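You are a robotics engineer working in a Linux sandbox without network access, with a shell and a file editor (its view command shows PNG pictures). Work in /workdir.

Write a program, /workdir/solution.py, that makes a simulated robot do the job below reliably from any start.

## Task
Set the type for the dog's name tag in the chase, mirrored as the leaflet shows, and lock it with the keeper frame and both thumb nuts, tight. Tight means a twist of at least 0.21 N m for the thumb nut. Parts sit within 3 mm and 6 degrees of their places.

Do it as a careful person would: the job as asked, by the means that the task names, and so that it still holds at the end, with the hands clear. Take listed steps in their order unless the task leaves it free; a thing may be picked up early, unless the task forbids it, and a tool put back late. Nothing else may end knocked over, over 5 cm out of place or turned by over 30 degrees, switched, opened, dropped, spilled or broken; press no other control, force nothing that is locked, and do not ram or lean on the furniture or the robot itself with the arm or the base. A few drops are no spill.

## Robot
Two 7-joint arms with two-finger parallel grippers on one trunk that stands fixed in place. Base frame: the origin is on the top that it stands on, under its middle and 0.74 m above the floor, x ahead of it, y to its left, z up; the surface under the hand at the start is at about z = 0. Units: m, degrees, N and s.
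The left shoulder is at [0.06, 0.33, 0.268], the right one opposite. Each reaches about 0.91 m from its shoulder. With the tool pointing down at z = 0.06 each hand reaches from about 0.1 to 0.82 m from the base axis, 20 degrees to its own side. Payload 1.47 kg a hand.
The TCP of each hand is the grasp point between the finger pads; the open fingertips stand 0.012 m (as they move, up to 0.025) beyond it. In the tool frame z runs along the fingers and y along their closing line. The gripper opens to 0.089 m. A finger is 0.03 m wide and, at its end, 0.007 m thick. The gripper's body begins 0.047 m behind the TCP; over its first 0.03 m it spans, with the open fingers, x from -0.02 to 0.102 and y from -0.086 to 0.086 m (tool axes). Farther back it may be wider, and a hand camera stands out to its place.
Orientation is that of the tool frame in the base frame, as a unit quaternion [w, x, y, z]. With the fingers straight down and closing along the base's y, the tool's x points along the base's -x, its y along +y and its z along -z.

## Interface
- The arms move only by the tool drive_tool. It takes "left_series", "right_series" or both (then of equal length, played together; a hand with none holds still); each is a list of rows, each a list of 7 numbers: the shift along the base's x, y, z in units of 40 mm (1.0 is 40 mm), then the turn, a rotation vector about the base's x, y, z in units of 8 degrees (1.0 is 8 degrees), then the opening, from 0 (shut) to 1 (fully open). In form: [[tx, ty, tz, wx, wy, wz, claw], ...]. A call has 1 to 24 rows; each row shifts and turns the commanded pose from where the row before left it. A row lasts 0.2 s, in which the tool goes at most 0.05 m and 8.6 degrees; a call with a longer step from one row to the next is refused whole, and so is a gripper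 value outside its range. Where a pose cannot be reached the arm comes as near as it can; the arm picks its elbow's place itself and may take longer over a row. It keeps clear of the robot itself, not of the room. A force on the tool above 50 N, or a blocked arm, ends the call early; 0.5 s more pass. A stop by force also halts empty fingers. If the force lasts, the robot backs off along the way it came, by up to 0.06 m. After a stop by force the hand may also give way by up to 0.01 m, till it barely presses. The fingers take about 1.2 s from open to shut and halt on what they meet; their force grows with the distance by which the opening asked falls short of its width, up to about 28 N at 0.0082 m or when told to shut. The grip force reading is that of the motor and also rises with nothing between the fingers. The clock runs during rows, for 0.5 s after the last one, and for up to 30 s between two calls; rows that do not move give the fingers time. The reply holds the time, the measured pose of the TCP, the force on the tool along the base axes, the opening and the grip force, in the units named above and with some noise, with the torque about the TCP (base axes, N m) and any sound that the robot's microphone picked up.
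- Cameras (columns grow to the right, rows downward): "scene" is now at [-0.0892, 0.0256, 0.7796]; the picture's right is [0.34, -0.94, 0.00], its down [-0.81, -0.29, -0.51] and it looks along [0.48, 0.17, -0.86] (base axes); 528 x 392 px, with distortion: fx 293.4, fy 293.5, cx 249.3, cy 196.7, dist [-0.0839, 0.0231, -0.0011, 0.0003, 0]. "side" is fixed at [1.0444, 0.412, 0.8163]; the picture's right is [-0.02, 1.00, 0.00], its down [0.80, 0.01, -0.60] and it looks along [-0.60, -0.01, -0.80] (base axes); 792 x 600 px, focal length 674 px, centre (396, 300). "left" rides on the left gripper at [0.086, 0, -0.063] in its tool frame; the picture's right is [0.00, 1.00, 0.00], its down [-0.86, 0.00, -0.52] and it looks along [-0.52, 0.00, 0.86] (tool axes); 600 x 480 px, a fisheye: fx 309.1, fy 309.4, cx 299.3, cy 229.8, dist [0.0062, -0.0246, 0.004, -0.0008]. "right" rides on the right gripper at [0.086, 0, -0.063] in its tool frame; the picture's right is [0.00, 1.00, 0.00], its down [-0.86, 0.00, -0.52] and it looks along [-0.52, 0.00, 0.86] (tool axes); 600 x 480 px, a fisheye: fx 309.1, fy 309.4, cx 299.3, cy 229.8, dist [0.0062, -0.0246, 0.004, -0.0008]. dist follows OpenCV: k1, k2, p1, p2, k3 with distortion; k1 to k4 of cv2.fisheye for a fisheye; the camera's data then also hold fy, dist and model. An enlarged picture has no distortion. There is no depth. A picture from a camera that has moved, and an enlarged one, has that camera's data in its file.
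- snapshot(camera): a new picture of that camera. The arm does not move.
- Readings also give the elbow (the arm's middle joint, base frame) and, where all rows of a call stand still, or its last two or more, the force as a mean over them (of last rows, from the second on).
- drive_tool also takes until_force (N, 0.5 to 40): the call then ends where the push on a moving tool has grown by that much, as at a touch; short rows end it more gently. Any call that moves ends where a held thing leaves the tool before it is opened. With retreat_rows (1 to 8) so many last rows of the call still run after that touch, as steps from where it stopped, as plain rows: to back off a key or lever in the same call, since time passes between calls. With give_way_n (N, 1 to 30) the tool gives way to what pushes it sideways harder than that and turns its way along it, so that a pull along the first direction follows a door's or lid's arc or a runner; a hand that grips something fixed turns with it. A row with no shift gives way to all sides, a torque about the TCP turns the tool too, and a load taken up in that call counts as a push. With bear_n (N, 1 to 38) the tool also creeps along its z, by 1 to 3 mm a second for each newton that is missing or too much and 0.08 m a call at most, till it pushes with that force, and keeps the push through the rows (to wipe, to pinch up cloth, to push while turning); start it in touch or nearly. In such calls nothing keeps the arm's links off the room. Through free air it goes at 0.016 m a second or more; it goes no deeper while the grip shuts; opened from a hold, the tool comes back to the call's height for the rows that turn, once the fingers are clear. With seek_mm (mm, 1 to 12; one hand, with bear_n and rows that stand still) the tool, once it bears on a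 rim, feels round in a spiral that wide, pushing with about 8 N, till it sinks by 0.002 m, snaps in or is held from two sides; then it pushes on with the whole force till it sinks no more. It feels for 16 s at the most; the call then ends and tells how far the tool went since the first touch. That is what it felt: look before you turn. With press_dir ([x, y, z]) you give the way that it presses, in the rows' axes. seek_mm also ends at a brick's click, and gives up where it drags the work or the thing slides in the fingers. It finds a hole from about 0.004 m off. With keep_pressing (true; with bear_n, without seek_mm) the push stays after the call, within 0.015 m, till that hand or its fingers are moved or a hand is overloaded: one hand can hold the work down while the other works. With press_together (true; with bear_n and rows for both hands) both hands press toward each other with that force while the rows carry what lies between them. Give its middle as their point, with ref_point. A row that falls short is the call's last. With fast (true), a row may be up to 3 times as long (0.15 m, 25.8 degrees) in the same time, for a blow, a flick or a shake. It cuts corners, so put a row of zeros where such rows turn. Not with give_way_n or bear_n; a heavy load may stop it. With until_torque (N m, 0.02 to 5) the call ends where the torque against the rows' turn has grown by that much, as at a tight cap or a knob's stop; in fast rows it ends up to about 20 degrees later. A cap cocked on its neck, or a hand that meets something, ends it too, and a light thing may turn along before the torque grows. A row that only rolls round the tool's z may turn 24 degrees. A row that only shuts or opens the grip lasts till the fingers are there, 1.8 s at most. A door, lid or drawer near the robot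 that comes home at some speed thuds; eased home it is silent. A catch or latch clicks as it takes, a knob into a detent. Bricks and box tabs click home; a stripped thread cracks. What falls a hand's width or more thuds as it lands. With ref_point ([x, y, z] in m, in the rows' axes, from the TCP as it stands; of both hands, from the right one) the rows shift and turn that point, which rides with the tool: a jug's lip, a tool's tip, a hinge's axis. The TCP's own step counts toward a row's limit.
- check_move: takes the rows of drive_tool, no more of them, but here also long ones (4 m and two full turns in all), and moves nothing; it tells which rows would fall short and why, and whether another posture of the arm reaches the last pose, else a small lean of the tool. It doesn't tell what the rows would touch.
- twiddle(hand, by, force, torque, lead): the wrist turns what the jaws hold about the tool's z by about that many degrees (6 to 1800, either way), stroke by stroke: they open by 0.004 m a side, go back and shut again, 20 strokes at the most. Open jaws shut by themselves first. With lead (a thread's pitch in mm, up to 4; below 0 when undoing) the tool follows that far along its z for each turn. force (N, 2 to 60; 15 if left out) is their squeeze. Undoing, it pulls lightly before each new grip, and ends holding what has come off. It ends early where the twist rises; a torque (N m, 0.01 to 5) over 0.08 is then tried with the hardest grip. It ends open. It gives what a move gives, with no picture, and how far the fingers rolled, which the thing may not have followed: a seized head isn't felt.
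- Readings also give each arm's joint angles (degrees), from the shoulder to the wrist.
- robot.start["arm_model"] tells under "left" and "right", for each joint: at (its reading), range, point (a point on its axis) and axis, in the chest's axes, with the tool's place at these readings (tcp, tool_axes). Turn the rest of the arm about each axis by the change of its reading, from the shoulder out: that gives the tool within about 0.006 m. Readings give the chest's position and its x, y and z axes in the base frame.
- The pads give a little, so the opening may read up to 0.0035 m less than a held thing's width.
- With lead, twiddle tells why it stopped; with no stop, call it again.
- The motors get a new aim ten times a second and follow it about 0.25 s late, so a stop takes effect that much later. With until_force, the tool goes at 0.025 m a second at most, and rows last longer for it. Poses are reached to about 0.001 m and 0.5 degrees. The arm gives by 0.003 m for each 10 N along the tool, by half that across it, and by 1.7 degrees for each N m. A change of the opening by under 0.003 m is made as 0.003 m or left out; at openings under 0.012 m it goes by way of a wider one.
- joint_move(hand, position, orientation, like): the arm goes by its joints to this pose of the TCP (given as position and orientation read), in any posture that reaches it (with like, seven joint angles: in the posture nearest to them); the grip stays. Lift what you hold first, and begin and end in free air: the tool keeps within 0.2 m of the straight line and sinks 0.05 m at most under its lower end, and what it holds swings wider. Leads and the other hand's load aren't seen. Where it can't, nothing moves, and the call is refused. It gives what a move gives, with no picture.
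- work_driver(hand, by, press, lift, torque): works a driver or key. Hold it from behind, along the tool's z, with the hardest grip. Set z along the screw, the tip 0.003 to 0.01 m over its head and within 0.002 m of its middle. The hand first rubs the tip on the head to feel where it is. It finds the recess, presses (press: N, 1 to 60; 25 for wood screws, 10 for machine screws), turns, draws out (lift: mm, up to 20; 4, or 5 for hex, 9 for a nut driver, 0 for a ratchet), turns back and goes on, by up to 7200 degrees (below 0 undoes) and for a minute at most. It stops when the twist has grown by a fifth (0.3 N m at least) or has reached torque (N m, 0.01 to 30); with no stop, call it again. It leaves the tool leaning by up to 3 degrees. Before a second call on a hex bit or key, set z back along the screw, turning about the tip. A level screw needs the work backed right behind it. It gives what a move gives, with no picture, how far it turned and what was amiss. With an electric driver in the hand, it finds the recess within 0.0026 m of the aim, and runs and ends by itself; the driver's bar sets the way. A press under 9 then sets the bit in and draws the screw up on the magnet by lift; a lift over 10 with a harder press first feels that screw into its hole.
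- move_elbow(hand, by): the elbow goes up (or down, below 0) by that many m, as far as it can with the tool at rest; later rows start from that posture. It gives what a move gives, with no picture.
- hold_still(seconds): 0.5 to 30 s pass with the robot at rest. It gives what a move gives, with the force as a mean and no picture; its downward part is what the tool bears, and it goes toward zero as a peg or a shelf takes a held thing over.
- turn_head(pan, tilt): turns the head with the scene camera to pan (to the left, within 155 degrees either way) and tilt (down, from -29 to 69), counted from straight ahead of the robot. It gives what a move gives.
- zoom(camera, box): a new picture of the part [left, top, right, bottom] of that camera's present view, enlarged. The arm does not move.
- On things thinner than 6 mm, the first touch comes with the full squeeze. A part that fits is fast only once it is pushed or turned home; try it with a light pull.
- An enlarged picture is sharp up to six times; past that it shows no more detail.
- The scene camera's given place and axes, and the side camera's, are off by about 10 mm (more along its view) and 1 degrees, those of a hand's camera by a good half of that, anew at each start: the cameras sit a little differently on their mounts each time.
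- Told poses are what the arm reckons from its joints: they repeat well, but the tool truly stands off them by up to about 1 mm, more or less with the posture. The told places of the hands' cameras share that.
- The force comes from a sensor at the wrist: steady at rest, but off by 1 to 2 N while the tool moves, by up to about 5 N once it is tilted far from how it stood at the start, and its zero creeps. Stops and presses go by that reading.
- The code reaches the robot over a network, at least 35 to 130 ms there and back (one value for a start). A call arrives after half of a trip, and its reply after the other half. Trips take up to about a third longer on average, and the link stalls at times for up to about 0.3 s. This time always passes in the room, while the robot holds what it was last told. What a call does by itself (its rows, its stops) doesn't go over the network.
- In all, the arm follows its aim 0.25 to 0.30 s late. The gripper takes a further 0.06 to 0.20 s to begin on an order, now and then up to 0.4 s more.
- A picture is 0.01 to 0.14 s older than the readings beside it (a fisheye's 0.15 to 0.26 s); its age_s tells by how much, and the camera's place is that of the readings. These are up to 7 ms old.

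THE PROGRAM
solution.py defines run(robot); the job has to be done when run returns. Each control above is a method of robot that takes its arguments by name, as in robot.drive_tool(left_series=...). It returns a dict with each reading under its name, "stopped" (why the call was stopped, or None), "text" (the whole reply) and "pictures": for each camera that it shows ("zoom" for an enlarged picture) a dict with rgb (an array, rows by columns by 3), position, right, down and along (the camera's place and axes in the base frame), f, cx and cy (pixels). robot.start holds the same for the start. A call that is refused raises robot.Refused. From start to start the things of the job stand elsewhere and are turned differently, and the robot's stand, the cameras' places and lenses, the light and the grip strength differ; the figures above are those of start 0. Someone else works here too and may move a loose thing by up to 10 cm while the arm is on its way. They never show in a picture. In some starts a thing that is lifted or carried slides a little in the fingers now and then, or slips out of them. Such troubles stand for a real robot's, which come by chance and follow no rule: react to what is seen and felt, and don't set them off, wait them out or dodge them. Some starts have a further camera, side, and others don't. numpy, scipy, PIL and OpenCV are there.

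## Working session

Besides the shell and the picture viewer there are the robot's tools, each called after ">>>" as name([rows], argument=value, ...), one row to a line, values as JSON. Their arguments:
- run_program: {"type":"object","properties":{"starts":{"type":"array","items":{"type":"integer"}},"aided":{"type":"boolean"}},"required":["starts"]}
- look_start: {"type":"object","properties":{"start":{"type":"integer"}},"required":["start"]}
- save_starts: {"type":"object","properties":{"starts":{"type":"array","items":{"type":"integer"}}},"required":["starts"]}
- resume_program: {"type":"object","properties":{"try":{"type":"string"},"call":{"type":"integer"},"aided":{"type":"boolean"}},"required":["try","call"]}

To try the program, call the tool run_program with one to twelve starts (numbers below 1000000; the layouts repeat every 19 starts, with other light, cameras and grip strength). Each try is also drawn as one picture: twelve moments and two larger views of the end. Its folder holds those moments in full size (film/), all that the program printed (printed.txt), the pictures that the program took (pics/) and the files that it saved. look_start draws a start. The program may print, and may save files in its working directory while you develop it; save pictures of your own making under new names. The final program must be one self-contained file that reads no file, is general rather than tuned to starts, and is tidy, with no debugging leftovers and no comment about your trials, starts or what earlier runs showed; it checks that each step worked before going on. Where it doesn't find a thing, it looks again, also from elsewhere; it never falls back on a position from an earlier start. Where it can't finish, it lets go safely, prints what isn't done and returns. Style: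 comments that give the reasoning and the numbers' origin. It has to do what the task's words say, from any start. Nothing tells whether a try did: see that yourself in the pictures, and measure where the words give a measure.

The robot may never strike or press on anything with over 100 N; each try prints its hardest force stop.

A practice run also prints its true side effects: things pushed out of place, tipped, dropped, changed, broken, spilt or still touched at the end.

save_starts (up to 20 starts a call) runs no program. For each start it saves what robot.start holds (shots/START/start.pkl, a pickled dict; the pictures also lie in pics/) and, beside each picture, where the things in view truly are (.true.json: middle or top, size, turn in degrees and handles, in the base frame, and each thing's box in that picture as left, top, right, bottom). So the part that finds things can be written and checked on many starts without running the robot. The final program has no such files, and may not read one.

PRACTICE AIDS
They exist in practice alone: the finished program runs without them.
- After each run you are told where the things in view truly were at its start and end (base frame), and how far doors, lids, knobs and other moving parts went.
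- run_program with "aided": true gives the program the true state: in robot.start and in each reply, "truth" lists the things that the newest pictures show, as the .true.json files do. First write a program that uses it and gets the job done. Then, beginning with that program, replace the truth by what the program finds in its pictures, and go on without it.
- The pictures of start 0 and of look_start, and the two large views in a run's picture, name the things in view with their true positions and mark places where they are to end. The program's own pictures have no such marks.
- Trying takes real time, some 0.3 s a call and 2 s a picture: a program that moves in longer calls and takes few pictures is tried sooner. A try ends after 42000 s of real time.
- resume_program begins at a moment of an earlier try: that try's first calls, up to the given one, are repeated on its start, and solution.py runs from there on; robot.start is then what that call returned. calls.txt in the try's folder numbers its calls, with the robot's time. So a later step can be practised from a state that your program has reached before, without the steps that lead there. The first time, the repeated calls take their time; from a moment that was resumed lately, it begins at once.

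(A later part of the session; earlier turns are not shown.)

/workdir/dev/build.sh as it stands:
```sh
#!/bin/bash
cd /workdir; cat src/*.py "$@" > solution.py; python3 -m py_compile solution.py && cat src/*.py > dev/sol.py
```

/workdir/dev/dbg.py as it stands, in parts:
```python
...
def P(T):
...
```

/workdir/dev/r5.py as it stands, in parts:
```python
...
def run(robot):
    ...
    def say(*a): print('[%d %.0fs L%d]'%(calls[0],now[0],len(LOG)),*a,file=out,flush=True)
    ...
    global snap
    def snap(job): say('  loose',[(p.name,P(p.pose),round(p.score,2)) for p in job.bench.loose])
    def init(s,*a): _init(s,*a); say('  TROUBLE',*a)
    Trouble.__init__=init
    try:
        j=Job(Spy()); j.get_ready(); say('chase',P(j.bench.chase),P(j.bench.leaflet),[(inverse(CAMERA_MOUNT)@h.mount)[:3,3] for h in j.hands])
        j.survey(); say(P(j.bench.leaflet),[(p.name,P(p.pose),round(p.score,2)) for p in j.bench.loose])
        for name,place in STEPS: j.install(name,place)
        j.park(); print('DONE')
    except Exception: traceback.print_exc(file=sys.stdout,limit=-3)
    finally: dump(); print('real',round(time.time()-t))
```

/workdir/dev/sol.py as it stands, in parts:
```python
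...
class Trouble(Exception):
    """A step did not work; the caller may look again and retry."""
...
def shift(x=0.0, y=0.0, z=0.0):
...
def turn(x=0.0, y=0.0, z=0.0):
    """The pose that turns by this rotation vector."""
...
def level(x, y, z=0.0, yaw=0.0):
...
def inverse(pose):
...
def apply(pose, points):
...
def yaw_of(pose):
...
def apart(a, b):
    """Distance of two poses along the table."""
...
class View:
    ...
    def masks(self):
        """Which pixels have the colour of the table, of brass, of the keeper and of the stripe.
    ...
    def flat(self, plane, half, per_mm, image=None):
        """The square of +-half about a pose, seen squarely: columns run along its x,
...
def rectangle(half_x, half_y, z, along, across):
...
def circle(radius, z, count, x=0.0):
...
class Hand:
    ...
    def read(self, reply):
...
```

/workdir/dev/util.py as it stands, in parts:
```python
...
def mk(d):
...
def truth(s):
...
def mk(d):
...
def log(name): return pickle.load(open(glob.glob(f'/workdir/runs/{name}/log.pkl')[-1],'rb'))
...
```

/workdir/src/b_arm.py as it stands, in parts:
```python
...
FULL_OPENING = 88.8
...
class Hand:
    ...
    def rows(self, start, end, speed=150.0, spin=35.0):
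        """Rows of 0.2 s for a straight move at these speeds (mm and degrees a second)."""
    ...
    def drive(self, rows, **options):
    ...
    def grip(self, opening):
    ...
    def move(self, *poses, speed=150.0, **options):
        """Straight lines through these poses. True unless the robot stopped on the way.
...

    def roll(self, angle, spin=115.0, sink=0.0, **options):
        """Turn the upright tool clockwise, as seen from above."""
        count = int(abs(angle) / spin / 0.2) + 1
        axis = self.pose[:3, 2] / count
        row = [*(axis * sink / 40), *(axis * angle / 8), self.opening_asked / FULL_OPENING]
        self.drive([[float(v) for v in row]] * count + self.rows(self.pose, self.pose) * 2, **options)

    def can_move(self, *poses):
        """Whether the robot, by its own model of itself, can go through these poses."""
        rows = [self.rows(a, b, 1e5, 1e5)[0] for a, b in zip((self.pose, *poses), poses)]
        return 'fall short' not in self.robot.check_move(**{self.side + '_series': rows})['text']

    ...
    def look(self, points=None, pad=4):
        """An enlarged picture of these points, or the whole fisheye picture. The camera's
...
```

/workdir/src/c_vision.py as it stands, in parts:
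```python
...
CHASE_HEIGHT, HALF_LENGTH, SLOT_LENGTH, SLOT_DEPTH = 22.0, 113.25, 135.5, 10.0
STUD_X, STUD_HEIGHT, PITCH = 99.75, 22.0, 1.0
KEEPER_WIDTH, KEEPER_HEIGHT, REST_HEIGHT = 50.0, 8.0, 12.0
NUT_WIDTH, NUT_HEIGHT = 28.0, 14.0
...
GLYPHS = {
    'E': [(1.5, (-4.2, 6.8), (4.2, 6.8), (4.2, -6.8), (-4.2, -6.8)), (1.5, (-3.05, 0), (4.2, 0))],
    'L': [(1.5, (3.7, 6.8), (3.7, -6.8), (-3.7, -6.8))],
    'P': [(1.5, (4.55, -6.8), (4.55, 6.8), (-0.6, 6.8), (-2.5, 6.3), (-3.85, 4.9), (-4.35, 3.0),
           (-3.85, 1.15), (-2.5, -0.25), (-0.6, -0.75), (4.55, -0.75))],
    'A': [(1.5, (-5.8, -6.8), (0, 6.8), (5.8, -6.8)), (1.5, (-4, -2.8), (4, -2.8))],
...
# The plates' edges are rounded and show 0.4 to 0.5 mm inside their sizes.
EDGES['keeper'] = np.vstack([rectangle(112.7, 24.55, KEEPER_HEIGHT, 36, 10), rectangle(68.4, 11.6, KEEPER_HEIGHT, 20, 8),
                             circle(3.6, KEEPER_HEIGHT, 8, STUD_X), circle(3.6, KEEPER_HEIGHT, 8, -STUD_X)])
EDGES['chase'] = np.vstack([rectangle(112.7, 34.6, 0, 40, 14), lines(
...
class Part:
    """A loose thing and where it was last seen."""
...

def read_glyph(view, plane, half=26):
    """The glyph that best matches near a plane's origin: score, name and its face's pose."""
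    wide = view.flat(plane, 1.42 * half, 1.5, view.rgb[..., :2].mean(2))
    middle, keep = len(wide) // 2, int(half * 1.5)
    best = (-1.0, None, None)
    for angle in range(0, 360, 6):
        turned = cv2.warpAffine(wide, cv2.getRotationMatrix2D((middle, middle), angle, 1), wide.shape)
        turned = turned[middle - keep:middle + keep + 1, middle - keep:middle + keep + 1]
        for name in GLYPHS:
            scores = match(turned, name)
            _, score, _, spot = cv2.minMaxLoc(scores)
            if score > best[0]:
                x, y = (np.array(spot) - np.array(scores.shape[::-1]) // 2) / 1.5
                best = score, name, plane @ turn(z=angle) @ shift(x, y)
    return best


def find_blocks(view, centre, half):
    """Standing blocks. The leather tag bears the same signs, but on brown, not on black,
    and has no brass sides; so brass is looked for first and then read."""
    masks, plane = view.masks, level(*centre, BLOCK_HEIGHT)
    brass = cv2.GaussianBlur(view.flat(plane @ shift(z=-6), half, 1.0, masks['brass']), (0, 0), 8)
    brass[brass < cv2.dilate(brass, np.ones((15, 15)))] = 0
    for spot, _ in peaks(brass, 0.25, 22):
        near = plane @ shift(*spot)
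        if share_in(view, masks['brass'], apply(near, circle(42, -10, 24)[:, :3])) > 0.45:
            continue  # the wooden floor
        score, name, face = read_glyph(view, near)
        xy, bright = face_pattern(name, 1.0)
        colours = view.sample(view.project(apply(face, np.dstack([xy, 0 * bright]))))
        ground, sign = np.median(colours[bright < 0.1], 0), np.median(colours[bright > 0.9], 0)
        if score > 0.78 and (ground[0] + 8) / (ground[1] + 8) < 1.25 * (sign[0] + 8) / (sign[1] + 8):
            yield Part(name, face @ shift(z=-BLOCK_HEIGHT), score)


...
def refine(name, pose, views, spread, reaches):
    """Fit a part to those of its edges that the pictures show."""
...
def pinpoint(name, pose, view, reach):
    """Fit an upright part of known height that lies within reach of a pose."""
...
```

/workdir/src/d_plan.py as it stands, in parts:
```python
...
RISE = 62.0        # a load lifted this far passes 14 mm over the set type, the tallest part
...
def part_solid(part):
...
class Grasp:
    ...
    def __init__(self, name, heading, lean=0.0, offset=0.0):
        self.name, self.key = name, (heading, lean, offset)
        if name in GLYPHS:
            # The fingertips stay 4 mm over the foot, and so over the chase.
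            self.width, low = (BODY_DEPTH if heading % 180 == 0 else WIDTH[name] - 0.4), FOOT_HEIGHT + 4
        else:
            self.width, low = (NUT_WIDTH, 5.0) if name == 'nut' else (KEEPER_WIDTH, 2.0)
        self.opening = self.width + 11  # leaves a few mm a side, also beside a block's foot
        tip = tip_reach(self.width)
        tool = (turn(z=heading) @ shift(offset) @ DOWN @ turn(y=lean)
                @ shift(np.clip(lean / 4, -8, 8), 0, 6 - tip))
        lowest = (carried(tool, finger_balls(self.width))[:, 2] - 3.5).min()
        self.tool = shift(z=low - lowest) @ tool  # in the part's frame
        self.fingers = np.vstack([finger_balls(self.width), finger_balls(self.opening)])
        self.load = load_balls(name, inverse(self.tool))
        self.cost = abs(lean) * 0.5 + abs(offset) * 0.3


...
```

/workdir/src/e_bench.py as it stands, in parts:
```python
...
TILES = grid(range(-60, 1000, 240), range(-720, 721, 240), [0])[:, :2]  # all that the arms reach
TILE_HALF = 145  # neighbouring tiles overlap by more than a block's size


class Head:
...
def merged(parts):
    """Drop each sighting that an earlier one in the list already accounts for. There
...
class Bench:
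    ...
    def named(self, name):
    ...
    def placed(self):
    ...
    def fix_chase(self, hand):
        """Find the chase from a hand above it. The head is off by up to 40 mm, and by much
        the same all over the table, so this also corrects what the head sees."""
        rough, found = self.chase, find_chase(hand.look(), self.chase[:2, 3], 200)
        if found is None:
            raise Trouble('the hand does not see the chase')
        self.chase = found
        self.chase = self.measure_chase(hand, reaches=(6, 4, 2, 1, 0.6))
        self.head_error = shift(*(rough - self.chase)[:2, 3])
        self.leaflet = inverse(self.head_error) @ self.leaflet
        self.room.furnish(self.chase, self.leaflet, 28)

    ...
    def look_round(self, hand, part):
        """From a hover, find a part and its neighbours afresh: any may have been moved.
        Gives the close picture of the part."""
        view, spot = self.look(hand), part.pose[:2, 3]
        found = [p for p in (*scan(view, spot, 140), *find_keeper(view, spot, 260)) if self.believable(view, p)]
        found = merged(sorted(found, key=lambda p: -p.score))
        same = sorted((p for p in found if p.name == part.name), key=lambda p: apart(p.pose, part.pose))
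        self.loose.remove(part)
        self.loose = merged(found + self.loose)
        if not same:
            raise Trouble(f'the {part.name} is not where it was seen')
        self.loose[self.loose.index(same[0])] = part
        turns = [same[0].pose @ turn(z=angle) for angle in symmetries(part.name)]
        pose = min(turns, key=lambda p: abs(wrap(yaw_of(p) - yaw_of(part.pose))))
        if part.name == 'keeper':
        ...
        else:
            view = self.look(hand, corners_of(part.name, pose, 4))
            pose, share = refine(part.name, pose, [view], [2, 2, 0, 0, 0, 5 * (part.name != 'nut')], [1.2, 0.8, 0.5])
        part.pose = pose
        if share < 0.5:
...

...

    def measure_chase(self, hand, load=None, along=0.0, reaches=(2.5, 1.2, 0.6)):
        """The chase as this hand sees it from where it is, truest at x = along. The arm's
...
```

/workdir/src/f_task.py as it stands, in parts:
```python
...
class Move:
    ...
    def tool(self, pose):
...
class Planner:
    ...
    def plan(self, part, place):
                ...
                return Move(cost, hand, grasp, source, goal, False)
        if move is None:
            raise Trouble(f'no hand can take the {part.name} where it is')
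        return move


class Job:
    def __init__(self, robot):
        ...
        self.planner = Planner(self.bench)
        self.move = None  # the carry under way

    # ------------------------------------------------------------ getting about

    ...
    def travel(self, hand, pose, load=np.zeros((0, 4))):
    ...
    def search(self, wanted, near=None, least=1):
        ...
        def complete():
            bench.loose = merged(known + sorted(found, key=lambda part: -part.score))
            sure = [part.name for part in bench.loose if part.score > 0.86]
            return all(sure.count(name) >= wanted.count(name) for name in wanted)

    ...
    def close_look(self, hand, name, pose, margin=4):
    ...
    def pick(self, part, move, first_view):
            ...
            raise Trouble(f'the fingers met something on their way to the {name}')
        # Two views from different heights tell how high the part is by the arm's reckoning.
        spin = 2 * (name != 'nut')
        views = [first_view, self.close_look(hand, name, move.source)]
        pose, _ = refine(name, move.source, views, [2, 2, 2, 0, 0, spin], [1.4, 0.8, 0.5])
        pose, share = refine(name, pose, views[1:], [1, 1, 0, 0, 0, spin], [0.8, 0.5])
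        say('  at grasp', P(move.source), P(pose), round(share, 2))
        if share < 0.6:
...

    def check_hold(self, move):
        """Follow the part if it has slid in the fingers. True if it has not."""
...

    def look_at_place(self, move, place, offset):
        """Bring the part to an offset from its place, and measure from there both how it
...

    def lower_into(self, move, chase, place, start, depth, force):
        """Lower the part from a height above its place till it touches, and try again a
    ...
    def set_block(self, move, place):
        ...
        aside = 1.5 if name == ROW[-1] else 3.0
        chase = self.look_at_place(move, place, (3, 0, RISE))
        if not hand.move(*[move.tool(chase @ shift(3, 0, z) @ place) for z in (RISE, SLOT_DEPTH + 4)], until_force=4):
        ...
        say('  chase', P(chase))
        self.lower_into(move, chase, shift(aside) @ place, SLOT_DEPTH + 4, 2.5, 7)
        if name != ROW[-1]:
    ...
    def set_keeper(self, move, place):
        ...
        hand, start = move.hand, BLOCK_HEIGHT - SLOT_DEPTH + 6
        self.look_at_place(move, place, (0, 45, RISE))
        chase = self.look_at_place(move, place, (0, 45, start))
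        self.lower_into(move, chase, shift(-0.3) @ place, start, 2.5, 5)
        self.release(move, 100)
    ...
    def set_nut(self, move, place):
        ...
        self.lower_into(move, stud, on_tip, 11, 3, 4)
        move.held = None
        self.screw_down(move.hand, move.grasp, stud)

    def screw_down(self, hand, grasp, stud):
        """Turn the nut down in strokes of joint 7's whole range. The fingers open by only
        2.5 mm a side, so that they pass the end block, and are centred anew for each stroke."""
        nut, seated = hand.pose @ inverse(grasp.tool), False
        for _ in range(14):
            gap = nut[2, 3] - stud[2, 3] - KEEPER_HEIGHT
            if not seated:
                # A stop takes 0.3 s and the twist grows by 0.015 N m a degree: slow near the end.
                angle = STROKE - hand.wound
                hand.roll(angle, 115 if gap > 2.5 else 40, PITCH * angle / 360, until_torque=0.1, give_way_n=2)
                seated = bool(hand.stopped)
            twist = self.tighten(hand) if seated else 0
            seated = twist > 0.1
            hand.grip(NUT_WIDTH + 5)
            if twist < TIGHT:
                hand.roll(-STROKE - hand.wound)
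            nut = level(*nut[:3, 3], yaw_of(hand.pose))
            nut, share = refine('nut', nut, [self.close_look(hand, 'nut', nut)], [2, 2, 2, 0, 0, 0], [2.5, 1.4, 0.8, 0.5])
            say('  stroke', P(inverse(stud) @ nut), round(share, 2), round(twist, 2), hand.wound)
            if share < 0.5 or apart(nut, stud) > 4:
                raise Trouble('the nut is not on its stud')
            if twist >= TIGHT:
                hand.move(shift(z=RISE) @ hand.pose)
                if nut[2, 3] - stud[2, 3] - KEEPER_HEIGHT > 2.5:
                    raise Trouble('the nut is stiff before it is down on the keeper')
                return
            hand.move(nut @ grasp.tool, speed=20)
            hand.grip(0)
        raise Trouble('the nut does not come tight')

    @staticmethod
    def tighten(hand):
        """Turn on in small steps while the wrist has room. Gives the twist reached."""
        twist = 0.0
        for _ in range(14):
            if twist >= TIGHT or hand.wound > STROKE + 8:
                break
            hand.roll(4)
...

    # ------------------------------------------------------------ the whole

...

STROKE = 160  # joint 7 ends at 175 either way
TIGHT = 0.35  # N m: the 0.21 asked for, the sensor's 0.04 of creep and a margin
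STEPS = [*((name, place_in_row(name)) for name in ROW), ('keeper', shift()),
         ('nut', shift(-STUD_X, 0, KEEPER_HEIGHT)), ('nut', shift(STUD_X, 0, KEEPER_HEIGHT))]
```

```bash
cd /workdir && python3 - <<'EOF'
p='src/c_vision.py'; s=open(p).read()
s=s.replace("""EDGES['keeper'] = np.vstack([rectangle(112.7, 24.55, KEEPER_HEIGHT, 36, 10), rectangle(68.4, 11.6, KEEPER_HEIGHT, 20, 8),
                             circle(3.6, KEEPER_HEIGHT, 8, STUD_X), circle(3.6, KEEPER_HEIGHT, 8, -STUD_X)])""","""EDGES['keeper'] = np.vstack([rectangle(112.7, 24.55, 7.6, 36, 10), rectangle(68.4, 11.6, 7.6, 20, 8),
                             circle(3.6, 7.6, 8, STUD_X), circle(3.6, 7.6, 8, -STUD_X)])""")
open(p,'w').write(s)
EOF
dev/build.sh dev/dbg.py dev/r5.py; cat runs/022_start29/say.txt | cut -c1-250 | head -30; cat dev/t.py; ls shots; ls runs/022_start29/pics | wc -l; ls runs/022_start29/pics | head -40 | tr '\n' ' '
```

```text
[33 34s L1] chase (319.9 -203.3 21.4 -45.0) (489.7 -10.4 0.0 -49.0) [array([-2.91, -5.72, -1.74]), array([-2.14,  1.88, -0.33])]
[116 70s L1] (493.7 -4.4 0.0 -47.0) [('keeper', '(550.8 -360.5 12.0 147.4)', 1.0), ('paw', '(277.1 -54.7 0.0 120.0)', 0.98), ('nut', '(372.0 -132.0 0.0 0.0)', 0.97), ('A', '(387.1 -76.7 0.0 162.0)', 0.97), ('bone', '(112.0 42.6 0.0 -126.0)', 0.97), (
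[121 90s L2]   TROUBLE the bone is not where it was seen
[130 105s L3]   TROUBLE the bone is not where it was seen
[139 118s L4]   TROUBLE the bone is not where it was seen
[148 131s L5]   TROUBLE the bone is not where it was seen
[157 146s L6]   TROUBLE the bone is not where it was seen
[166 160s L7]   TROUBLE the bone is not where it was seen
[175 175s L8]   TROUBLE the bone is not where it was seen
[184 190s L9]   TROUBLE the bone is not where it was seen
[184 190s L9]   TROUBLE the bone could not be put in its place
from util import *
ims=[]
for run,i,c in (('022_start28',80,(362,247,-135)),('022_start31',80,(320,-203,-45)),('022_start32',10,(320,-203,-45)),('022_start31',8,(320,-203,-45))):
    L=log(run); v=mk(L[i][1]); print(L[i][0]); T=level(c[0],c[1],22,c[2])
    p,sh=refine('chase',T,[v],[5,5,2,.5,.5,2],(2.5,1.2,.6)); print(np.r_[step_between(np.eye(4),inverse(T)@p)],sh)
    m=EDGES['chase']; m=m[v.sees(apply(p,m[:,:3]))]
    ims.append(overlay(v,p,m,(0,0,255),k=1.5))
save(tile(ims,2))
0
1
10
11
12
13
14
15
16
17
18
19
2
20
3
33
4
5
6
7
8
9
242
000_left.json 000_left.png 000_right.json 000_right.png 000_scene.json 000_scene.png 000_side.json 000_side.png 001_left.json 001_left.png 002_right.json 002_right.png 010_zoom.json 010_zoom.png 011_zoom.json 011_zoom.png 013_zoom.json 013_zoom.png 016_zoom.json 016_zoom.png 017_zoom.json 017_zoom.png 019_zoom.json 019_zoom.png 023_scene.json 023_scene.png 024_zoom.json 024_zoom.png 026_scene.json 026_scene.png 027_zoom.json 027_zoom.png 029_scene.json 029_scene.png 030_zoom.json 030_zoom.png 032_scene.json 032_scene.png 037_left.json 037_left.png 
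```

```bash
cd /workdir && python3 - <<'EOF'
p='src/c_vision.py'; s=open(p).read()
s=s.replace("view.flat(plane @ shift(z=-6), half, 1.0, masks['brass'])","view.flat(plane @ shift(z=-14), half, 1.0, masks['brass'])").replace("def read_glyph(view, plane, half=26):","def read_glyph(view, plane, half=28):")
open(p,'w').write(s)

p='src/b_arm.py'; s=open(p).read()
a=s.index("    def roll(self"); b=s.index("    def can_move")
s=s[:a]+'''    def roll(self, angle, spin=115.0, sink=0.0, **options):
        """Turn the upright tool clockwise, as seen from above. The first row stands still,
        so a new opening is reached before the turn begins."""
        count = int(abs(angle) / spin / 0.2) + 1
        axis, still = self.pose[:3, 2] / count, self.rows(self.pose, self.pose)
        row = [*(axis * sink / 40), *(axis * angle / 8), self.opening_asked / FULL_OPENING]
        self.drive(still + [[float(v) for v in row]] * count + still * 2, **options)

'''+s[b:]
open(p,'w').write(s)

p='src/e_bench.py'; s=open(p).read()
a=s.index("    def measure_chase")
s=s[:a]+'''    def chase_view(self, hand, load=None):
        view = self.look(hand, load=load)
        view.screens += [part_solid(part) for part in self.loose + self.placed()]
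        return view

    def measure_chase(self, views, along=0.0, reaches=(2.5, 1.2, 0.6)):
        """The chase as a hand sees it from where it is, truest at x = along. The arm's
        reckoning is off by up to 1 mm, differently in each posture, so this is done anew for
        each part. The fit may tilt, as the camera's own tilt is known to 0.3 degrees only."""
        pose, share = refine('chase', self.chase, views, [5, 5, 0.7, 0.3, 0.3, 2], reaches)
        if share < 0.6:
            raise Trouble('the chase is not seen clearly')
        return level(*apply(pose, [along, 0, 0]), yaw_of(pose)) @ shift(-along)
'''
s=s.replace("self.measure_chase(hand, reaches=(6, 4, 2, 1, 0.6))","self.measure_chase([self.chase_view(hand)], reaches=(6, 4, 2, 1, 0.6))")
s=s.replace("""            pose, share = refine(part.name, pose, [view], [2, 2, 0, 0, 0, 5 * (part.name != 'nut')], [1.2, 0.8, 0.5])""","""            pose, share = pinpoint(part.name, pose, view, 2.5)""")
open(p,'w').write(s)

p='src/d_plan.py'; s=open(p).read()
s=s.replace("(NUT_WIDTH, 5.0) if name == 'nut'","(NUT_WIDTH, 3.0) if name == 'nut'")
open(p,'w').write(s)

p='src/f_task.py'; s=open(p).read()
s=s.replace("""        # Two views from different heights tell how high the part is by the arm's reckoning.
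        spin = 2 * (name != 'nut')
        views = [first_view, self.close_look(hand, name, move.source)]
        pose, _ = refine(name, move.source, views, [2, 2, 2, 0, 0, spin], [1.4, 0.8, 0.5])
        pose, share = refine(name, pose, views[1:], [1, 1, 0, 0, 0, spin], [0.8, 0.5])
""","""        # Two views from different heights tell how high a small part is by the arm's reckoning.
        spin, view = 2 * (name != 'nut'), self.close_look(hand, name, move.source)
        views = [view] if name == 'keeper' else [first_view, view]
        pose, _ = refine(name, move.source, views, [2, 2, 2, 0, 0, spin], [1.6, 0.8, 0.5])
        pose, share = refine(name, pose, [view], [1, 1, 0, 0, 0, spin], [0.8, 0.5])
""")
a=s.index("    def look_at_place"); b=s.index("    def lower_into")
s=s[:a]+'''    def look_at_place(self, move, place, aside, low):
        """Bring the part beside its place, first to a hover and then down to a height of
        low, and measure the chase from both. Gives the chase's pose."""
        hand, bench, chase, views = move.hand, self.bench, self.bench.chase, []
        self.travel(hand, move.tool(chase @ shift(*aside, RISE) @ place), move.load)
        for height in (RISE, low):
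            if views and not hand.move(*[move.tool(chase @ shift(*aside, z) @ place) for z in (RISE, low)], until_force=4):
                raise Trouble(f'the {move.name} met something above its place')
            self.check_hold(move)
            views.append(bench.chase_view(hand, Part(move.name, move.pose)))
            chase = bench.measure_chase(views, place[0, 3])
            say('  chase', P(chase))
        return chase

'''+s[b:]
a=s.index("        chase = self.look_at_place(move, place, (3, 0, RISE))"); b=s.index("        self.lower_into(move, chase, shift(aside)")
s=s[:a]+"        chase = self.look_at_place(move, place, (3, 0), SLOT_DEPTH + 4)\n"+s[b:]
s=s.replace("""        self.look_at_place(move, place, (0, 45, RISE))
        chase = self.look_at_place(move, place, (0, 45, start))
""","""        chase = self.look_at_place(move, place, (0, 45), start)
""")
a=s.index("        move.held = None\n        self.screw_down"); b=s.index("    # ------------------------------------------------------------ the whole")
s=s[:a]+'''        move.held = None
        move.hand.roll(STROKE - move.hand.wound, 65, PITCH * (STROKE - move.hand.wound) / 360, give_way_n=2)
        if not self.screw_down(move.hand, move.grasp, stud):
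            self.undone.append('a thumb nut is on its stud but not tight')

    def screw_down(self, hand, grasp, stud):
        """Run the nut down, six turns, and tighten it. True if it is tight on the keeper.
        Fingers that slip round the nut have given it all the twist they can; so twists are
        tried from high to low until the wrist feels one."""
        nut = hand.pose @ inverse(grasp.tool)

        def stroke(angle, spin, twist, **options):
            """Grip afresh and turn. The call starts with free fingers, which makes the twist
            that ends it a true one. They open by 2.5 mm a side only, to pass the end block."""
            nonlocal nut
            hand.grip(NUT_WIDTH + 5)
            if hand.wound + angle > STROKE + 10:
                hand.roll(-STROKE - hand.wound)
            nut = self.find_on_stud(hand, level(*nut[:3, 3], yaw_of(hand.pose)), stud)
            hand.move(nut @ grasp.tool, speed=20)
            hand.opening_asked = 0
            hand.roll(angle, spin, PITCH * angle / 360, until_torque=twist, **options)
            say('  stroke', P(inverse(stud) @ nut), twist, bool(hand.stopped), round(hand.wound), hand.torque)
            return bool(hand.stopped)

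        tight = any(stroke(2 * STROKE, 65, 0.12, give_way_n=2) and any(stroke(60, 20, twist) for twist in TWISTS)
                    for _ in range(14))
        hand.grip(NUT_WIDTH + 5)
        nut = self.find_on_stud(hand, nut, stud)
        say('  tight', tight, P(inverse(stud) @ nut))
        hand.move(shift(z=RISE) @ hand.pose)
        return tight and nut[2, 3] - stud[2, 3] < KEEPER_HEIGHT + 2.5

    def find_on_stud(self, hand, nut, stud):
        """The nut's pose, seen from between the open fingers."""
        for reach in (2.5, 4):
            view = self.close_look(hand, 'nut', nut, reach + 2)
            seen, share = refine('nut', nut, [view], [2, 2, 2, 0, 0, 0], [reach, 1.4, 0.8, 0.5])
            if share > 0.5 and apart(seen, stud) < 4:
                return seen
        raise Trouble('the nut is not on its stud')

'''+s[b:]
s=s.replace("        self.move = None  # the carry under way\n","        self.move = None  # the carry under way\n        self.undone = []\n")
s=s.replace("""STROKE = 160  # joint 7 ends at 175 either way
TIGHT = 0.35  # N m: the 0.21 asked for, the sensor's 0.04 of creep and a margin
""","""STROKE = 135  # of joint 7 either way; beyond it the arm would move its elbow
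TWISTS = 0.4, 0.3, 0.25, 0.23  # N m, all above the 0.21 asked for
""")
open(p,'w').write(s)
EOF
sed -i "s/j.park(); print('DONE')/j.park(); print('DONE',j.undone)/" dev/r5.py
dev/build.sh dev/dbg.py dev/r5.py; cd dev; cat > recall.py <<'EOF'
from util import *
import re,time
# recall of find_blocks / find_nuts in the logged hover pictures
for s in (28,29,30,31,32,33):
    L=log(f'022_start{s}'); tr=[(n,T) for n,T in truth(s) if n in GLYPHS]; out=[]
    for i,(n,d,T) in enumerate(L):
        if n.startswith('look_round') and d.get('lens')=='fisheye' and i<70:
            v=mk(d); tgt=min(tr,key=lambda t:apart(t[1],T))
            f=list(find_blocks(v,tgt[1][:2,3],140)); hit=[p for p in f if p.name==tgt[0]]
            wrong=[(p.name,q,round(p.score,2)) for p in f for q,Q in tr if apart(p.pose,Q)<12 and q!=p.name]
            out.append(f'{tgt[0]}:{hit[0].score:.2f}/{apart(hit[0].pose,tgt[1]):.1f}' if hit else f'{tgt[0]}:MISS@{apart(tgt[1],T):.0f}')
            if wrong: out.append(str(wrong))
    print(s,*out)
EOF
python3 recall.py
```

```text
28 bone:0.97/0.6 [('L', 'T', 0.83)] E:0.94/0.9 L:0.95/0.5 P:0.95/0.4 M:MISS@245 A:0.92/0.8 M:0.93/0.9
29 bone:0.96/0.3 bone:0.95/0.3 bone:0.95/0.1 bone:0.95/0.4 bone:0.95/0.8 bone:0.95/0.4 bone:0.96/0.4 bone:0.95/0.4
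30 bone:0.99/0.5 E:0.90/1.7 L:0.90/0.3 E:MISS@222 P:0.90/0.4 A:0.96/0.3 M:0.90/1.1
31 bone:0.98/1.1 E:0.93/0.8 P:0.95/0.1 L:0.93/0.5 P:0.95/0.5 A:0.95/1.1 M:0.95/0.5
32 bone:0.97/0.5 bone:0.97/0.5 E:0.91/1.7 paw:0.82/2.9 L:0.94/0.5 P:0.94/0.9 A:0.91/0.8 M:0.93/1.4
33 bone:0.94/0.9 E:0.91/1.4 L:0.79/142.1 [('L', 'P', 0.79)] L:0.87/72.2 P:0.91/1.3 A:0.93/0.3 M:0.93/0.6
```

```bash
cd /workdir && python3 - <<'EOF'
p='src/e_bench.py'; s=open(p).read()
a=s.index("        found = merged(sorted(found, key=lambda p: -p.score))"); b=s.index("        if not same:")
s=s[:a]+'''        found.sort(key=lambda p: -p.score)
        self.loose.remove(part)
        self.loose = merged([p for p in found if p.score > SURE] + self.loose + found)
        same = sorted((p for p in self.named(part.name) if p in found), key=lambda p: apart(p.pose, part.pose))
'''+s[b:]
s=s.replace("TILE_HALF = 145  # neighbouring tiles overlap by more than a block's size\n","TILE_HALF = 145  # neighbouring tiles overlap by more than a block's size\nSURE = 0.87  # a glyph seen from afar or half hidden can match a wrong one by up to 0.86\n")
open(p,'w').write(s)
p='src/f_task.py'; s=open(p).read()
s=s.replace("if part.score > 0.86]","if part.score > SURE]")
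s=s.replace("""        if move is None:
            raise Trouble(f'no hand can take""","""        if move is None:
            self.bench.loose.remove(part)  # it may have been misread, so it is looked for anew
            raise Trouble(f'no hand can take""")
open(p,'w').write(s)
EOF
dev/build.sh dev/dbg.py dev/r5.py
```

```text
(no output)
```

>>> run_program(starts=[34,35,36,37])

```text
start 34: the program ran to its end; ended at 749 s after 573 calls; force stops 0; side effects: none; picture: runs/032_start34/film.png
truly, at the start (base frame, m): paw block middle [0.108, -0.185, 0.018], turned -173.0 degrees; letter m block middle [0.219, -0.086, 0.018], turned 151.0 degrees; letter a block middle [0.115, 0.084, 0.018], turned 26.0 degrees; letter p block middle [0.204, -0.19, 0.018], turned -68.0 degrees; letter l block middle [0.256, 0.147, 0.018], turned -47.0 degrees; letter e block middle [0.024, -0.099, 0.018], turned 123.0 degrees; bone block middle [0.151, 0.154, 0.018], turned 22.0 degrees; keeper frame middle [0.53, -0.268, 0.016], turned -65.0 degrees; thumb nut middle [0.284, -0.303, 0.007], turned 44.0 degrees; thumb nut middle [0.748, -0.27, 0.007], turned 113.0 degrees; leaflet middle [0.578, 0.005, 0.133], turned -49.0 degrees; frame rest middle [0.53, -0.268, 0.006], turned -65.0 degrees; leather name tag middle [0.249, 0.235, 0.002], turned -39.0 degrees; letter t block middle [0.17, 0.081, 0.018], turned -43.0 degrees
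truly, at the end (base frame, m): paw block middle [0.36, -0.243, 0.03], turned -45.0 degrees; letter m block middle [0.343, -0.227, 0.03], turned -45.0 degrees; letter a block middle [0.329, -0.213, 0.03], turned -45.0 degrees; letter p block middle [0.316, -0.2, 0.03], turned -45.0 degrees; letter l block middle [0.306, -0.189, 0.03], turned -45.0 degrees; letter e block middle [0.295, -0.179, 0.03], turned -45.0 degrees; bone block middle [0.281, -0.164, 0.03], turned 135.0 degrees; keeper frame middle [0.32, -0.204, 0.026], turned 135.0 degrees; thumb nut middle [0.249, -0.133, 0.037], turned -147.0 degrees; thumb nut middle [0.39, -0.274, 0.037], turned 55.0 degrees
A: the A is not between the fingers
A: the A is not where it was seen
DONE []
real 1420

start 35: the program ran to its end; ended at 302 s after 433 calls; force stops 0; side effects: none; picture: runs/032_start35/film.png
truly, at the start (base frame, m): paw block middle [0.334, -0.08, 0.018], turned -127.0 degrees; letter m block middle [0.188, 0.018, 0.018], turned 21.0 degrees; letter a block middle [0.235, -0.062, 0.018], turned 70.0 degrees; letter p block middle [-0.028, 0.112, 0.018], turned -116.0 degrees; letter l block middle [0.296, -0.144, 0.018], turned 33.0 degrees; letter e block middle [0.005, -0.173, 0.018], turned 108.0 degrees; bone block middle [0.12, 0.03, 0.018], turned -150.0 degrees; keeper frame middle [0.561, -0.331, 0.016], turned -53.0 degrees; thumb nut middle [0.427, -0.139, 0.007], turned -132.0 degrees; thumb nut middle [0.404, -0.234, 0.007], turned -164.0 degrees; leaflet middle [0.492, 0.054, 0.133], turned -39.0 degrees; frame rest middle [0.561, -0.331, 0.006], turned -53.0 degrees
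truly, at the end (base frame, m): paw block middle [0.334, -0.08, 0.018], turned -127.0 degrees; letter m block middle [0.188, 0.018, 0.018], turned 21.0 degrees; letter a block middle [0.235, -0.062, 0.018], turned 70.0 degrees; letter p block middle [-0.028, 0.112, 0.018], turned -116.0 degrees; letter l block middle [0.296, -0.144, 0.018], turned 33.0 degrees; letter e block middle [0.005, -0.173, 0.018], turned 108.0 degrees; bone block middle [0.23, -0.181, 0.029], turned 45.0 degrees; keeper frame middle [0.561, -0.331, 0.016], turned -53.0 degrees; thumb nut middle [0.427, -0.139, 0.007], turned -132.0 degrees; thumb nut middle [0.404, -0.234, 0.007], turned -164.0 degrees
bone: stopped (left hand): the held thing left the tool; the commanded pose is now the measured one
Traceback (most recent call last):
  File "solution.py", line 1707, in run
    for name,place in STEPS: j.install(name,place)
                             ~~~~~~~~~^^^^^^^^^^^^
  File "solution.py", line 1652, in install
    raise Trouble(f'the {name} could not be put in its place')
<run_path>.Trouble: the bone could not be put in its place
real 671

start 36: the program ran to its end; ended at 681 s after 536 calls; force stops 0; side effects: none; picture: runs/032_start36/film.png
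truly, at the start (base frame, m): paw block middle [0.222, -0.176, 0.018], turned 34.0 degrees; letter m block middle [0.395, -0.338, 0.018], turned -167.0 degrees; letter a block middle [0.129, -0.116, 0.018], turned -49.0 degrees; letter p block middle [0.285, -0.077, 0.018], turned 86.0 degrees; letter l block middle [0.182, -0.021, 0.018], turned 1.0 degrees; letter e block middle [0.148, 0.144, 0.018], turned 74.0 degrees; bone block middle [0.15, 0.025, 0.018], turned -91.0 degrees; keeper frame middle [0.609, -0.402, 0.016], turned -57.0 degrees; thumb nut middle [0.49, -0.288, 0.007], turned -134.0 degrees; thumb nut middle [0.28, -0.28, 0.007], turned 62.0 degrees; leaflet middle [0.524, 0.021, 0.133], turned -38.0 degrees; letter t block middle [0.17, 0.081, 0.018], turned -43.0 degrees; leather name tag middle [0.249, 0.235, 0.002], turned -39.0 degrees
truly, at the end (base frame, m): paw block middle [0.36, -0.244, 0.03], turned -45.0 degrees; letter m block middle [0.343, -0.227, 0.03], turned -45.0 degrees; letter a block middle [0.329, -0.213, 0.03], turned -45.0 degrees; letter p block middle [0.317, -0.2, 0.03], turned -45.0 degrees; letter l block middle [0.306, -0.189, 0.03], turned -45.0 degrees; letter e block middle [0.295, -0.179, 0.03], turned -45.0 degrees; bone block middle [0.281, -0.164, 0.03], turned -45.0 degrees; keeper frame middle [0.32, -0.203, 0.026], turned 135.0 degrees; thumb nut middle [0.39, -0.274, 0.037], turned -151.0 degrees; thumb nut middle [0.249, -0.133, 0.037], turned 51.0 degrees
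DONE []
real 1340

start 37: the program ran to its end; ended at 676 s after 503 calls; force stops 0; side effects: none; picture: runs/032_start37/film.png
truly, at the start (base frame, m): paw block middle [0.386, -0.063, 0.018], turned 118.0 degrees; letter m block middle [0.314, -0.011, 0.018], turned 133.0 degrees; letter a block middle [0.204, -0.04, 0.018], turned 107.0 degrees; letter p block middle [0.096, 0.035, 0.018], turned 179.0 degrees; letter l block middle [0.271, -0.06, 0.018], turned 116.0 degrees; letter e block middle [0.328, -0.08, 0.018], turned -121.0 degrees; bone block middle [0.447, -0.199, 0.018], turned 167.0 degrees; keeper frame middle [0.632, -0.35, 0.016], turned -46.0 degrees; thumb nut middle [0.407, -0.437, 0.007], turned -51.0 degrees; thumb nut middle [0.489, -0.317, 0.007], turned -1.0 degrees; leaflet middle [0.533, 0.036, 0.133], turned -58.0 degrees; letter t block middle [0.17, 0.081, 0.018], turned -43.0 degrees; frame rest middle [0.632, -0.35, 0.006], turned -46.0 degrees; leather name tag middle [0.249, 0.235, 0.002], turned -39.0 degrees
truly, at the end (base frame, m): paw block middle [0.359, -0.242, 0.03], turned -45.0 degrees; letter m block middle [0.343, -0.227, 0.03], turned -45.0 degrees; letter a block middle [0.329, -0.213, 0.03], turned -45.0 degrees; letter p block middle [0.316, -0.2, 0.03], turned -45.0 degrees; letter l block middle [0.306, -0.189, 0.03], turned -45.0 degrees; letter e block middle [0.295, -0.179, 0.03], turned -45.0 degrees; bone block middle [0.281, -0.164, 0.03], turned -45.0 degrees; keeper frame middle [0.32, -0.203, 0.026], turned 135.0 degrees; thumb nut middle [0.39, -0.274, 0.037], turned -104.0 degrees; thumb nut middle [0.249, -0.133, 0.037], turned 168.0 degrees
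P: something lies where the P was to stand
DONE []
real 1316
```

```bash
cd /workdir; for s in 34 35 36 37; do echo == $s; grep -E "TROUBLE|SOUND|STOP|hold|tracked|recover|NOT F|tight| down" runs/032_start$s/say.txt | cut -c1-160; done; grep -E "stroke|stud| in |slid| set" runs/032_start36/say.txt | cut -c1-120
```

```text
== 34
[245 222s L58]   TROUBLE the A is not between the fingers
[245 222s L58]   recover 32.4 (123.0 88.9 38.5 26.3)
[248 225s L59]   TROUBLE the A is not where it was seen
[270 260s L65]   down True (399.5 -124.1 0.3 -44.9)
[346 362s L95]   down True (399.4 -125.1 -0.9 -44.8)
[407 430s L119]   hold? 49.9 (-0.1 0.0 0.8 0.2) 0.83
[407 430s L119]   tracked [-0.01 -0.23 -0.2   0.   -0.02 -0.  ] 0.78
[418 446s L125]   hold? 49.9 (0.5 -0.4 0.1 0.1) 0.73
[418 446s L125]   tracked [-5.26  0.27  0.05 -0.    0.11  0.  ] 0.67
[494 597s L145]   tight True (0.2 -0.5 8.6 90.3)
[569 743s L164]   tight True (-0.6 0.1 8.2 -0.9)
== 35
[129 116s L7]   down True (365.7 -162.8 0.1 -45.0)
[143 132s L12]   STOP joint_move stopped (left hand): the held thing left the tool; the commanded pose is now the measured one
[143 132s L12]   TROUBLE stopped (left hand): the held thing left the tool; the commanded pose is now the measured one
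[143 132s L12]   recover 0.0 (211.4 -166.3 113.5 -44.7)
[433 295s L12]   NOT FOUND
[433 295s L12]   TROUBLE the bone could not be put in its place
== 36
[299 291s L79]   down True (397.9 -125.7 -1.3 -45.0)
[366 367s L106]   hold? 50.0 (0.6 0.0 0.3 0.0) 0.81
[366 367s L106]   tracked [-0.05 -0.02 -0.28  0.    0.14 -0.  ] 0.82
[371 374s L109]   hold? 50.0 (0.5 -0.0 0.0 0.1) 0.61
[371 374s L109]   tracked [ 0.47 -0.02 -0.03 -0.   -0.03  0.  ] 0.63
[455 527s L132]   tight True (-0.5 -0.3 8.6 -36.7)
[532 675s L152]   tight True (-0.2 -0.2 8.8 -20.7)
== 37
[212 192s L43]   hold? 22.0 (-2.9 0.1 0.0 -1.2) 0.64
[212 192s L43]   tracked [-26.76  -0.21  20.42  -0.02  27.77   0.01] 0.6
[213 200s L43]   down True (240.7 -280.9 13.4 -44.8)
[213 200s L43]   TROUBLE something lies where the P was to stand
[213 200s L43]   recover 22.0 (198.0 -238.3 37.3 135.6)
[218 209s L44]   hold? 22.0 (-0.1 0.1 -0.0 0.9) 0.39
[218 209s L44]   tracked [-39.93  -0.93  34.23   0.01 -15.09  -0.01] 0.68
[220 217s L44]   down True (96.0 34.8 -1.2 179.0)
[354 395s L101]   hold? 49.9 (0.5 -0.0 -0.3 -0.0) 0.83
[354 395s L101]   tracked [ 0.5   0.03  0.32 -0.    0.16  0.  ] 0.82
[359 403s L104]   hold? 49.9 (-0.1 -0.0 -0.0 -0.1) 0.64
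[359 403s L104]   tracked [-1.6   0.09  0.01 -0.    0.27  0.  ] 0.64
[428 536s L123]   tight True (1.0 0.5 7.7 -155.9)
[452 562s L132]   hold? 27.3 (-0.7 0.0 0.0 0.0) 1.0
[452 562s L132]   tracked [-1.04 -0.04  0.36 -0.02  0.04  0.01] 1.0
[499 670s L142]   tight True (-1.1 -0.1 7.4 -5.0)
[133 94s L12]   in False (0.9 -0.0 0.1 -0.0) [-0.55  1.03  3.07]
[134 97s L12]   slid False (0.7 -0.1 0.3 0.1)
[137 100s L13]   set (0.6 0.1 0.0 0.1) 1.0
[164 130s L24]   in True (0.1 -0.2 0.0 -0.1) [-0.5  0.2  0.2]
[165 132s L24]   slid True (-0.0 -0.2 0.4 -0.0)
[168 135s L25]   set (-0.1 -0.0 0.0 0.1) 1.0
[191 157s L36]   in True (0.2 -0.1 0.4 -0.4) [-3.26 -1.47  6.44]
[192 159s L36]   slid True (0.4 -0.4 0.6 -0.4)
[195 162s L37]   set (-0.1 0.1 0.0 -0.1) 1.0
[218 187s L48]   in True (0.7 0.0 0.6 -0.1) [-0.7 -0.1  0.2]
[219 189s L48]   slid True (0.3 0.3 0.5 -0.3)
[222 192s L49]   set (-0.5 0.3 0.0 0.2) 1.0
[247 220s L60]   in False (0.4 -0.1 0.6 -0.3) [-0.52  1.08  2.62]
[248 222s L60]   slid False (0.4 -0.0 0.6 -0.3)
[251 226s L61]   set (-0.2 0.2 0.0 -0.3) 1.0
[276 254s L72]   in True (0.4 0.9 0.4 0.1) [-2.57 -0.81  5.96]
[277 256s L72]   slid False (-0.5 0.8 1.1 0.1)
[280 259s L73]   set (-0.4 0.3 0.0 -0.2) 1.0
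[323 314s L90]   in True (-0.3 0.2 6.7 0.0) [-0.3  0.2 -1.7]
[328 318s L92]   in True (-0.2 0.2 6.5 0.0) [-0.3  0.1 -1.7]
[333 323s L94]   in True (0.2 0.7 7.9 0.0) [-1.3  0.5 -0.8]
[338 327s L96]   in True (-0.2 -0.4 7.1 0.0) [-0.5  0.7 -1.7]
[343 332s L98]   in False (-0.1 -0.0 -0.3 0.0) [-0.44  0.88  2.11]
[346 336s L99]   set (1.7 -0.1 0.0 0.0) 1.0
[371 374s L109]   in True (0.8 -0.1 1.4 0.0) [-1.  -0.6 -2.1]
[374 378s L110]   set (0.7 0.4 -0.1 0.1) 0.77
[393 403s L116]   stud (250.3 -133.0 21.5 -44.9) 1.0
[395 404s L117]   stud (250.0 -133.3 21.5 -44.9) 0.92
[395 404s L117]   stud (249.5 -133.1 20.5 -44.9) 0.98
[399 408s L119]   in True (-0.3 -0.4 4.7 0.2) [-0.8  0.7 -0.3]
[404 413s L121]   in True (-0.7 0.2 -1.2 -0.3) [-1.37  2.69  2.2 ]
[410 429s L122]   stroke (-0.6 -0.5 13.9 95.5) 0.12 False 132 [-0.03 -0.12 -0.02]
[415 442s L123]   stroke (-0.5 -0.3 13.1 92.3) 0.12 False 132 [-0.07 -0.07 -0.03]
[420 454s L124]   stroke (-0.6 -0.4 12.3 89.5) 0.12 False 134 [-0.08 -0.01 -0.02]
[425 466s L125]   stroke (-0.4 -0.5 11.5 88.8) 0.12 False 134 [-0.03 -0.02  0.  ]
[430 478s L126]   stroke (-0.7 -0.4 10.6 87.7) 0.12 False 134 [-0.04 -0.12 -0.03]
[435 491s L127]   stroke (-0.6 -0.3 10.0 86.8) 0.12 False 134 [-0.05 -0.13 -0.02]
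[440 504s L128]   stroke (-0.3 -0.5 9.4 86.3) 0.12 False 134 [-0.07 -0.02 -0.02]
[445 512s L129]   stroke (-0.5 -0.3 8.5 85.4) 0.12 True -54 [ 0.05 -0.05 -0.22]
[449 521s L130]   stroke (-0.5 -0.3 8.4 23.3) 0.4 False 2 [ 0.04 -0.21  0.03]
[453 526s L131]   stroke (-0.5 -0.4 8.6 -36.7) 0.3 True 6 [ 0.   -0.08 -0.13]
[475 551s L138]   stud (390.8 -273.9 21.5 -44.9) 0.81
[477 552s L139]   stud (390.9 -274.2 21.5 -44.9) 0.98
[477 552s L139]   stud (390.2 -274.0 20.6 -44.9) 0.99
[481 556s L141]   in True (0.7 -0.2 0.6 0.0) [-0.2 -0.3  0.1]
[487 572s L142]   stroke (-0.1 -0.2 14.6 -172.3) 0.12 False 135 [ 0.04 -0.02  0.02]
[492 584s L143]   stroke (-0.1 -0.4 13.6 -172.3) 0.12 False 135 [ 0.03 -0.02 -0.02]
[497 596s L144]   stroke (0.1 -0.4 12.6 -172.5) 0.12 False 134 [ 0.05 -0.07 -0.01]
[502 609s L145]   stroke (0.2 -0.5 12.0 -173.7) 0.12 False 137 [ 0.04 -0.01 -0.01]
[507 623s L146]   stroke (-0.1 -0.2 11.5 -171.9) 0.12 False 135 [ 0.03 -0.06 -0.01]
[512 635s L147]   stroke (-0.1 -0.3 10.7 -171.9) 0.12 False 135 [-0.02 -0.03  0.04]
[517 649s L148]   stroke (-0.1 -0.2 10.1 -171.8) 0.12 False 134 [-0.01  0.01  0.01]
[522 659s L149]   stroke (-0.0 -0.3 9.3 -172.8) 0.12 True 15 [ 0.14 -0.05  0.03]
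[526 669s L150]   stroke (-0.1 -0.3 9.0 39.2) 0.4 False 74 [ 0.02 -0.08  0.07]
[530 674s L151]   stroke (-0.2 -0.3 8.8 -20.7) 0.3 True 86 [-0.02 -0.07 -0.04]
```

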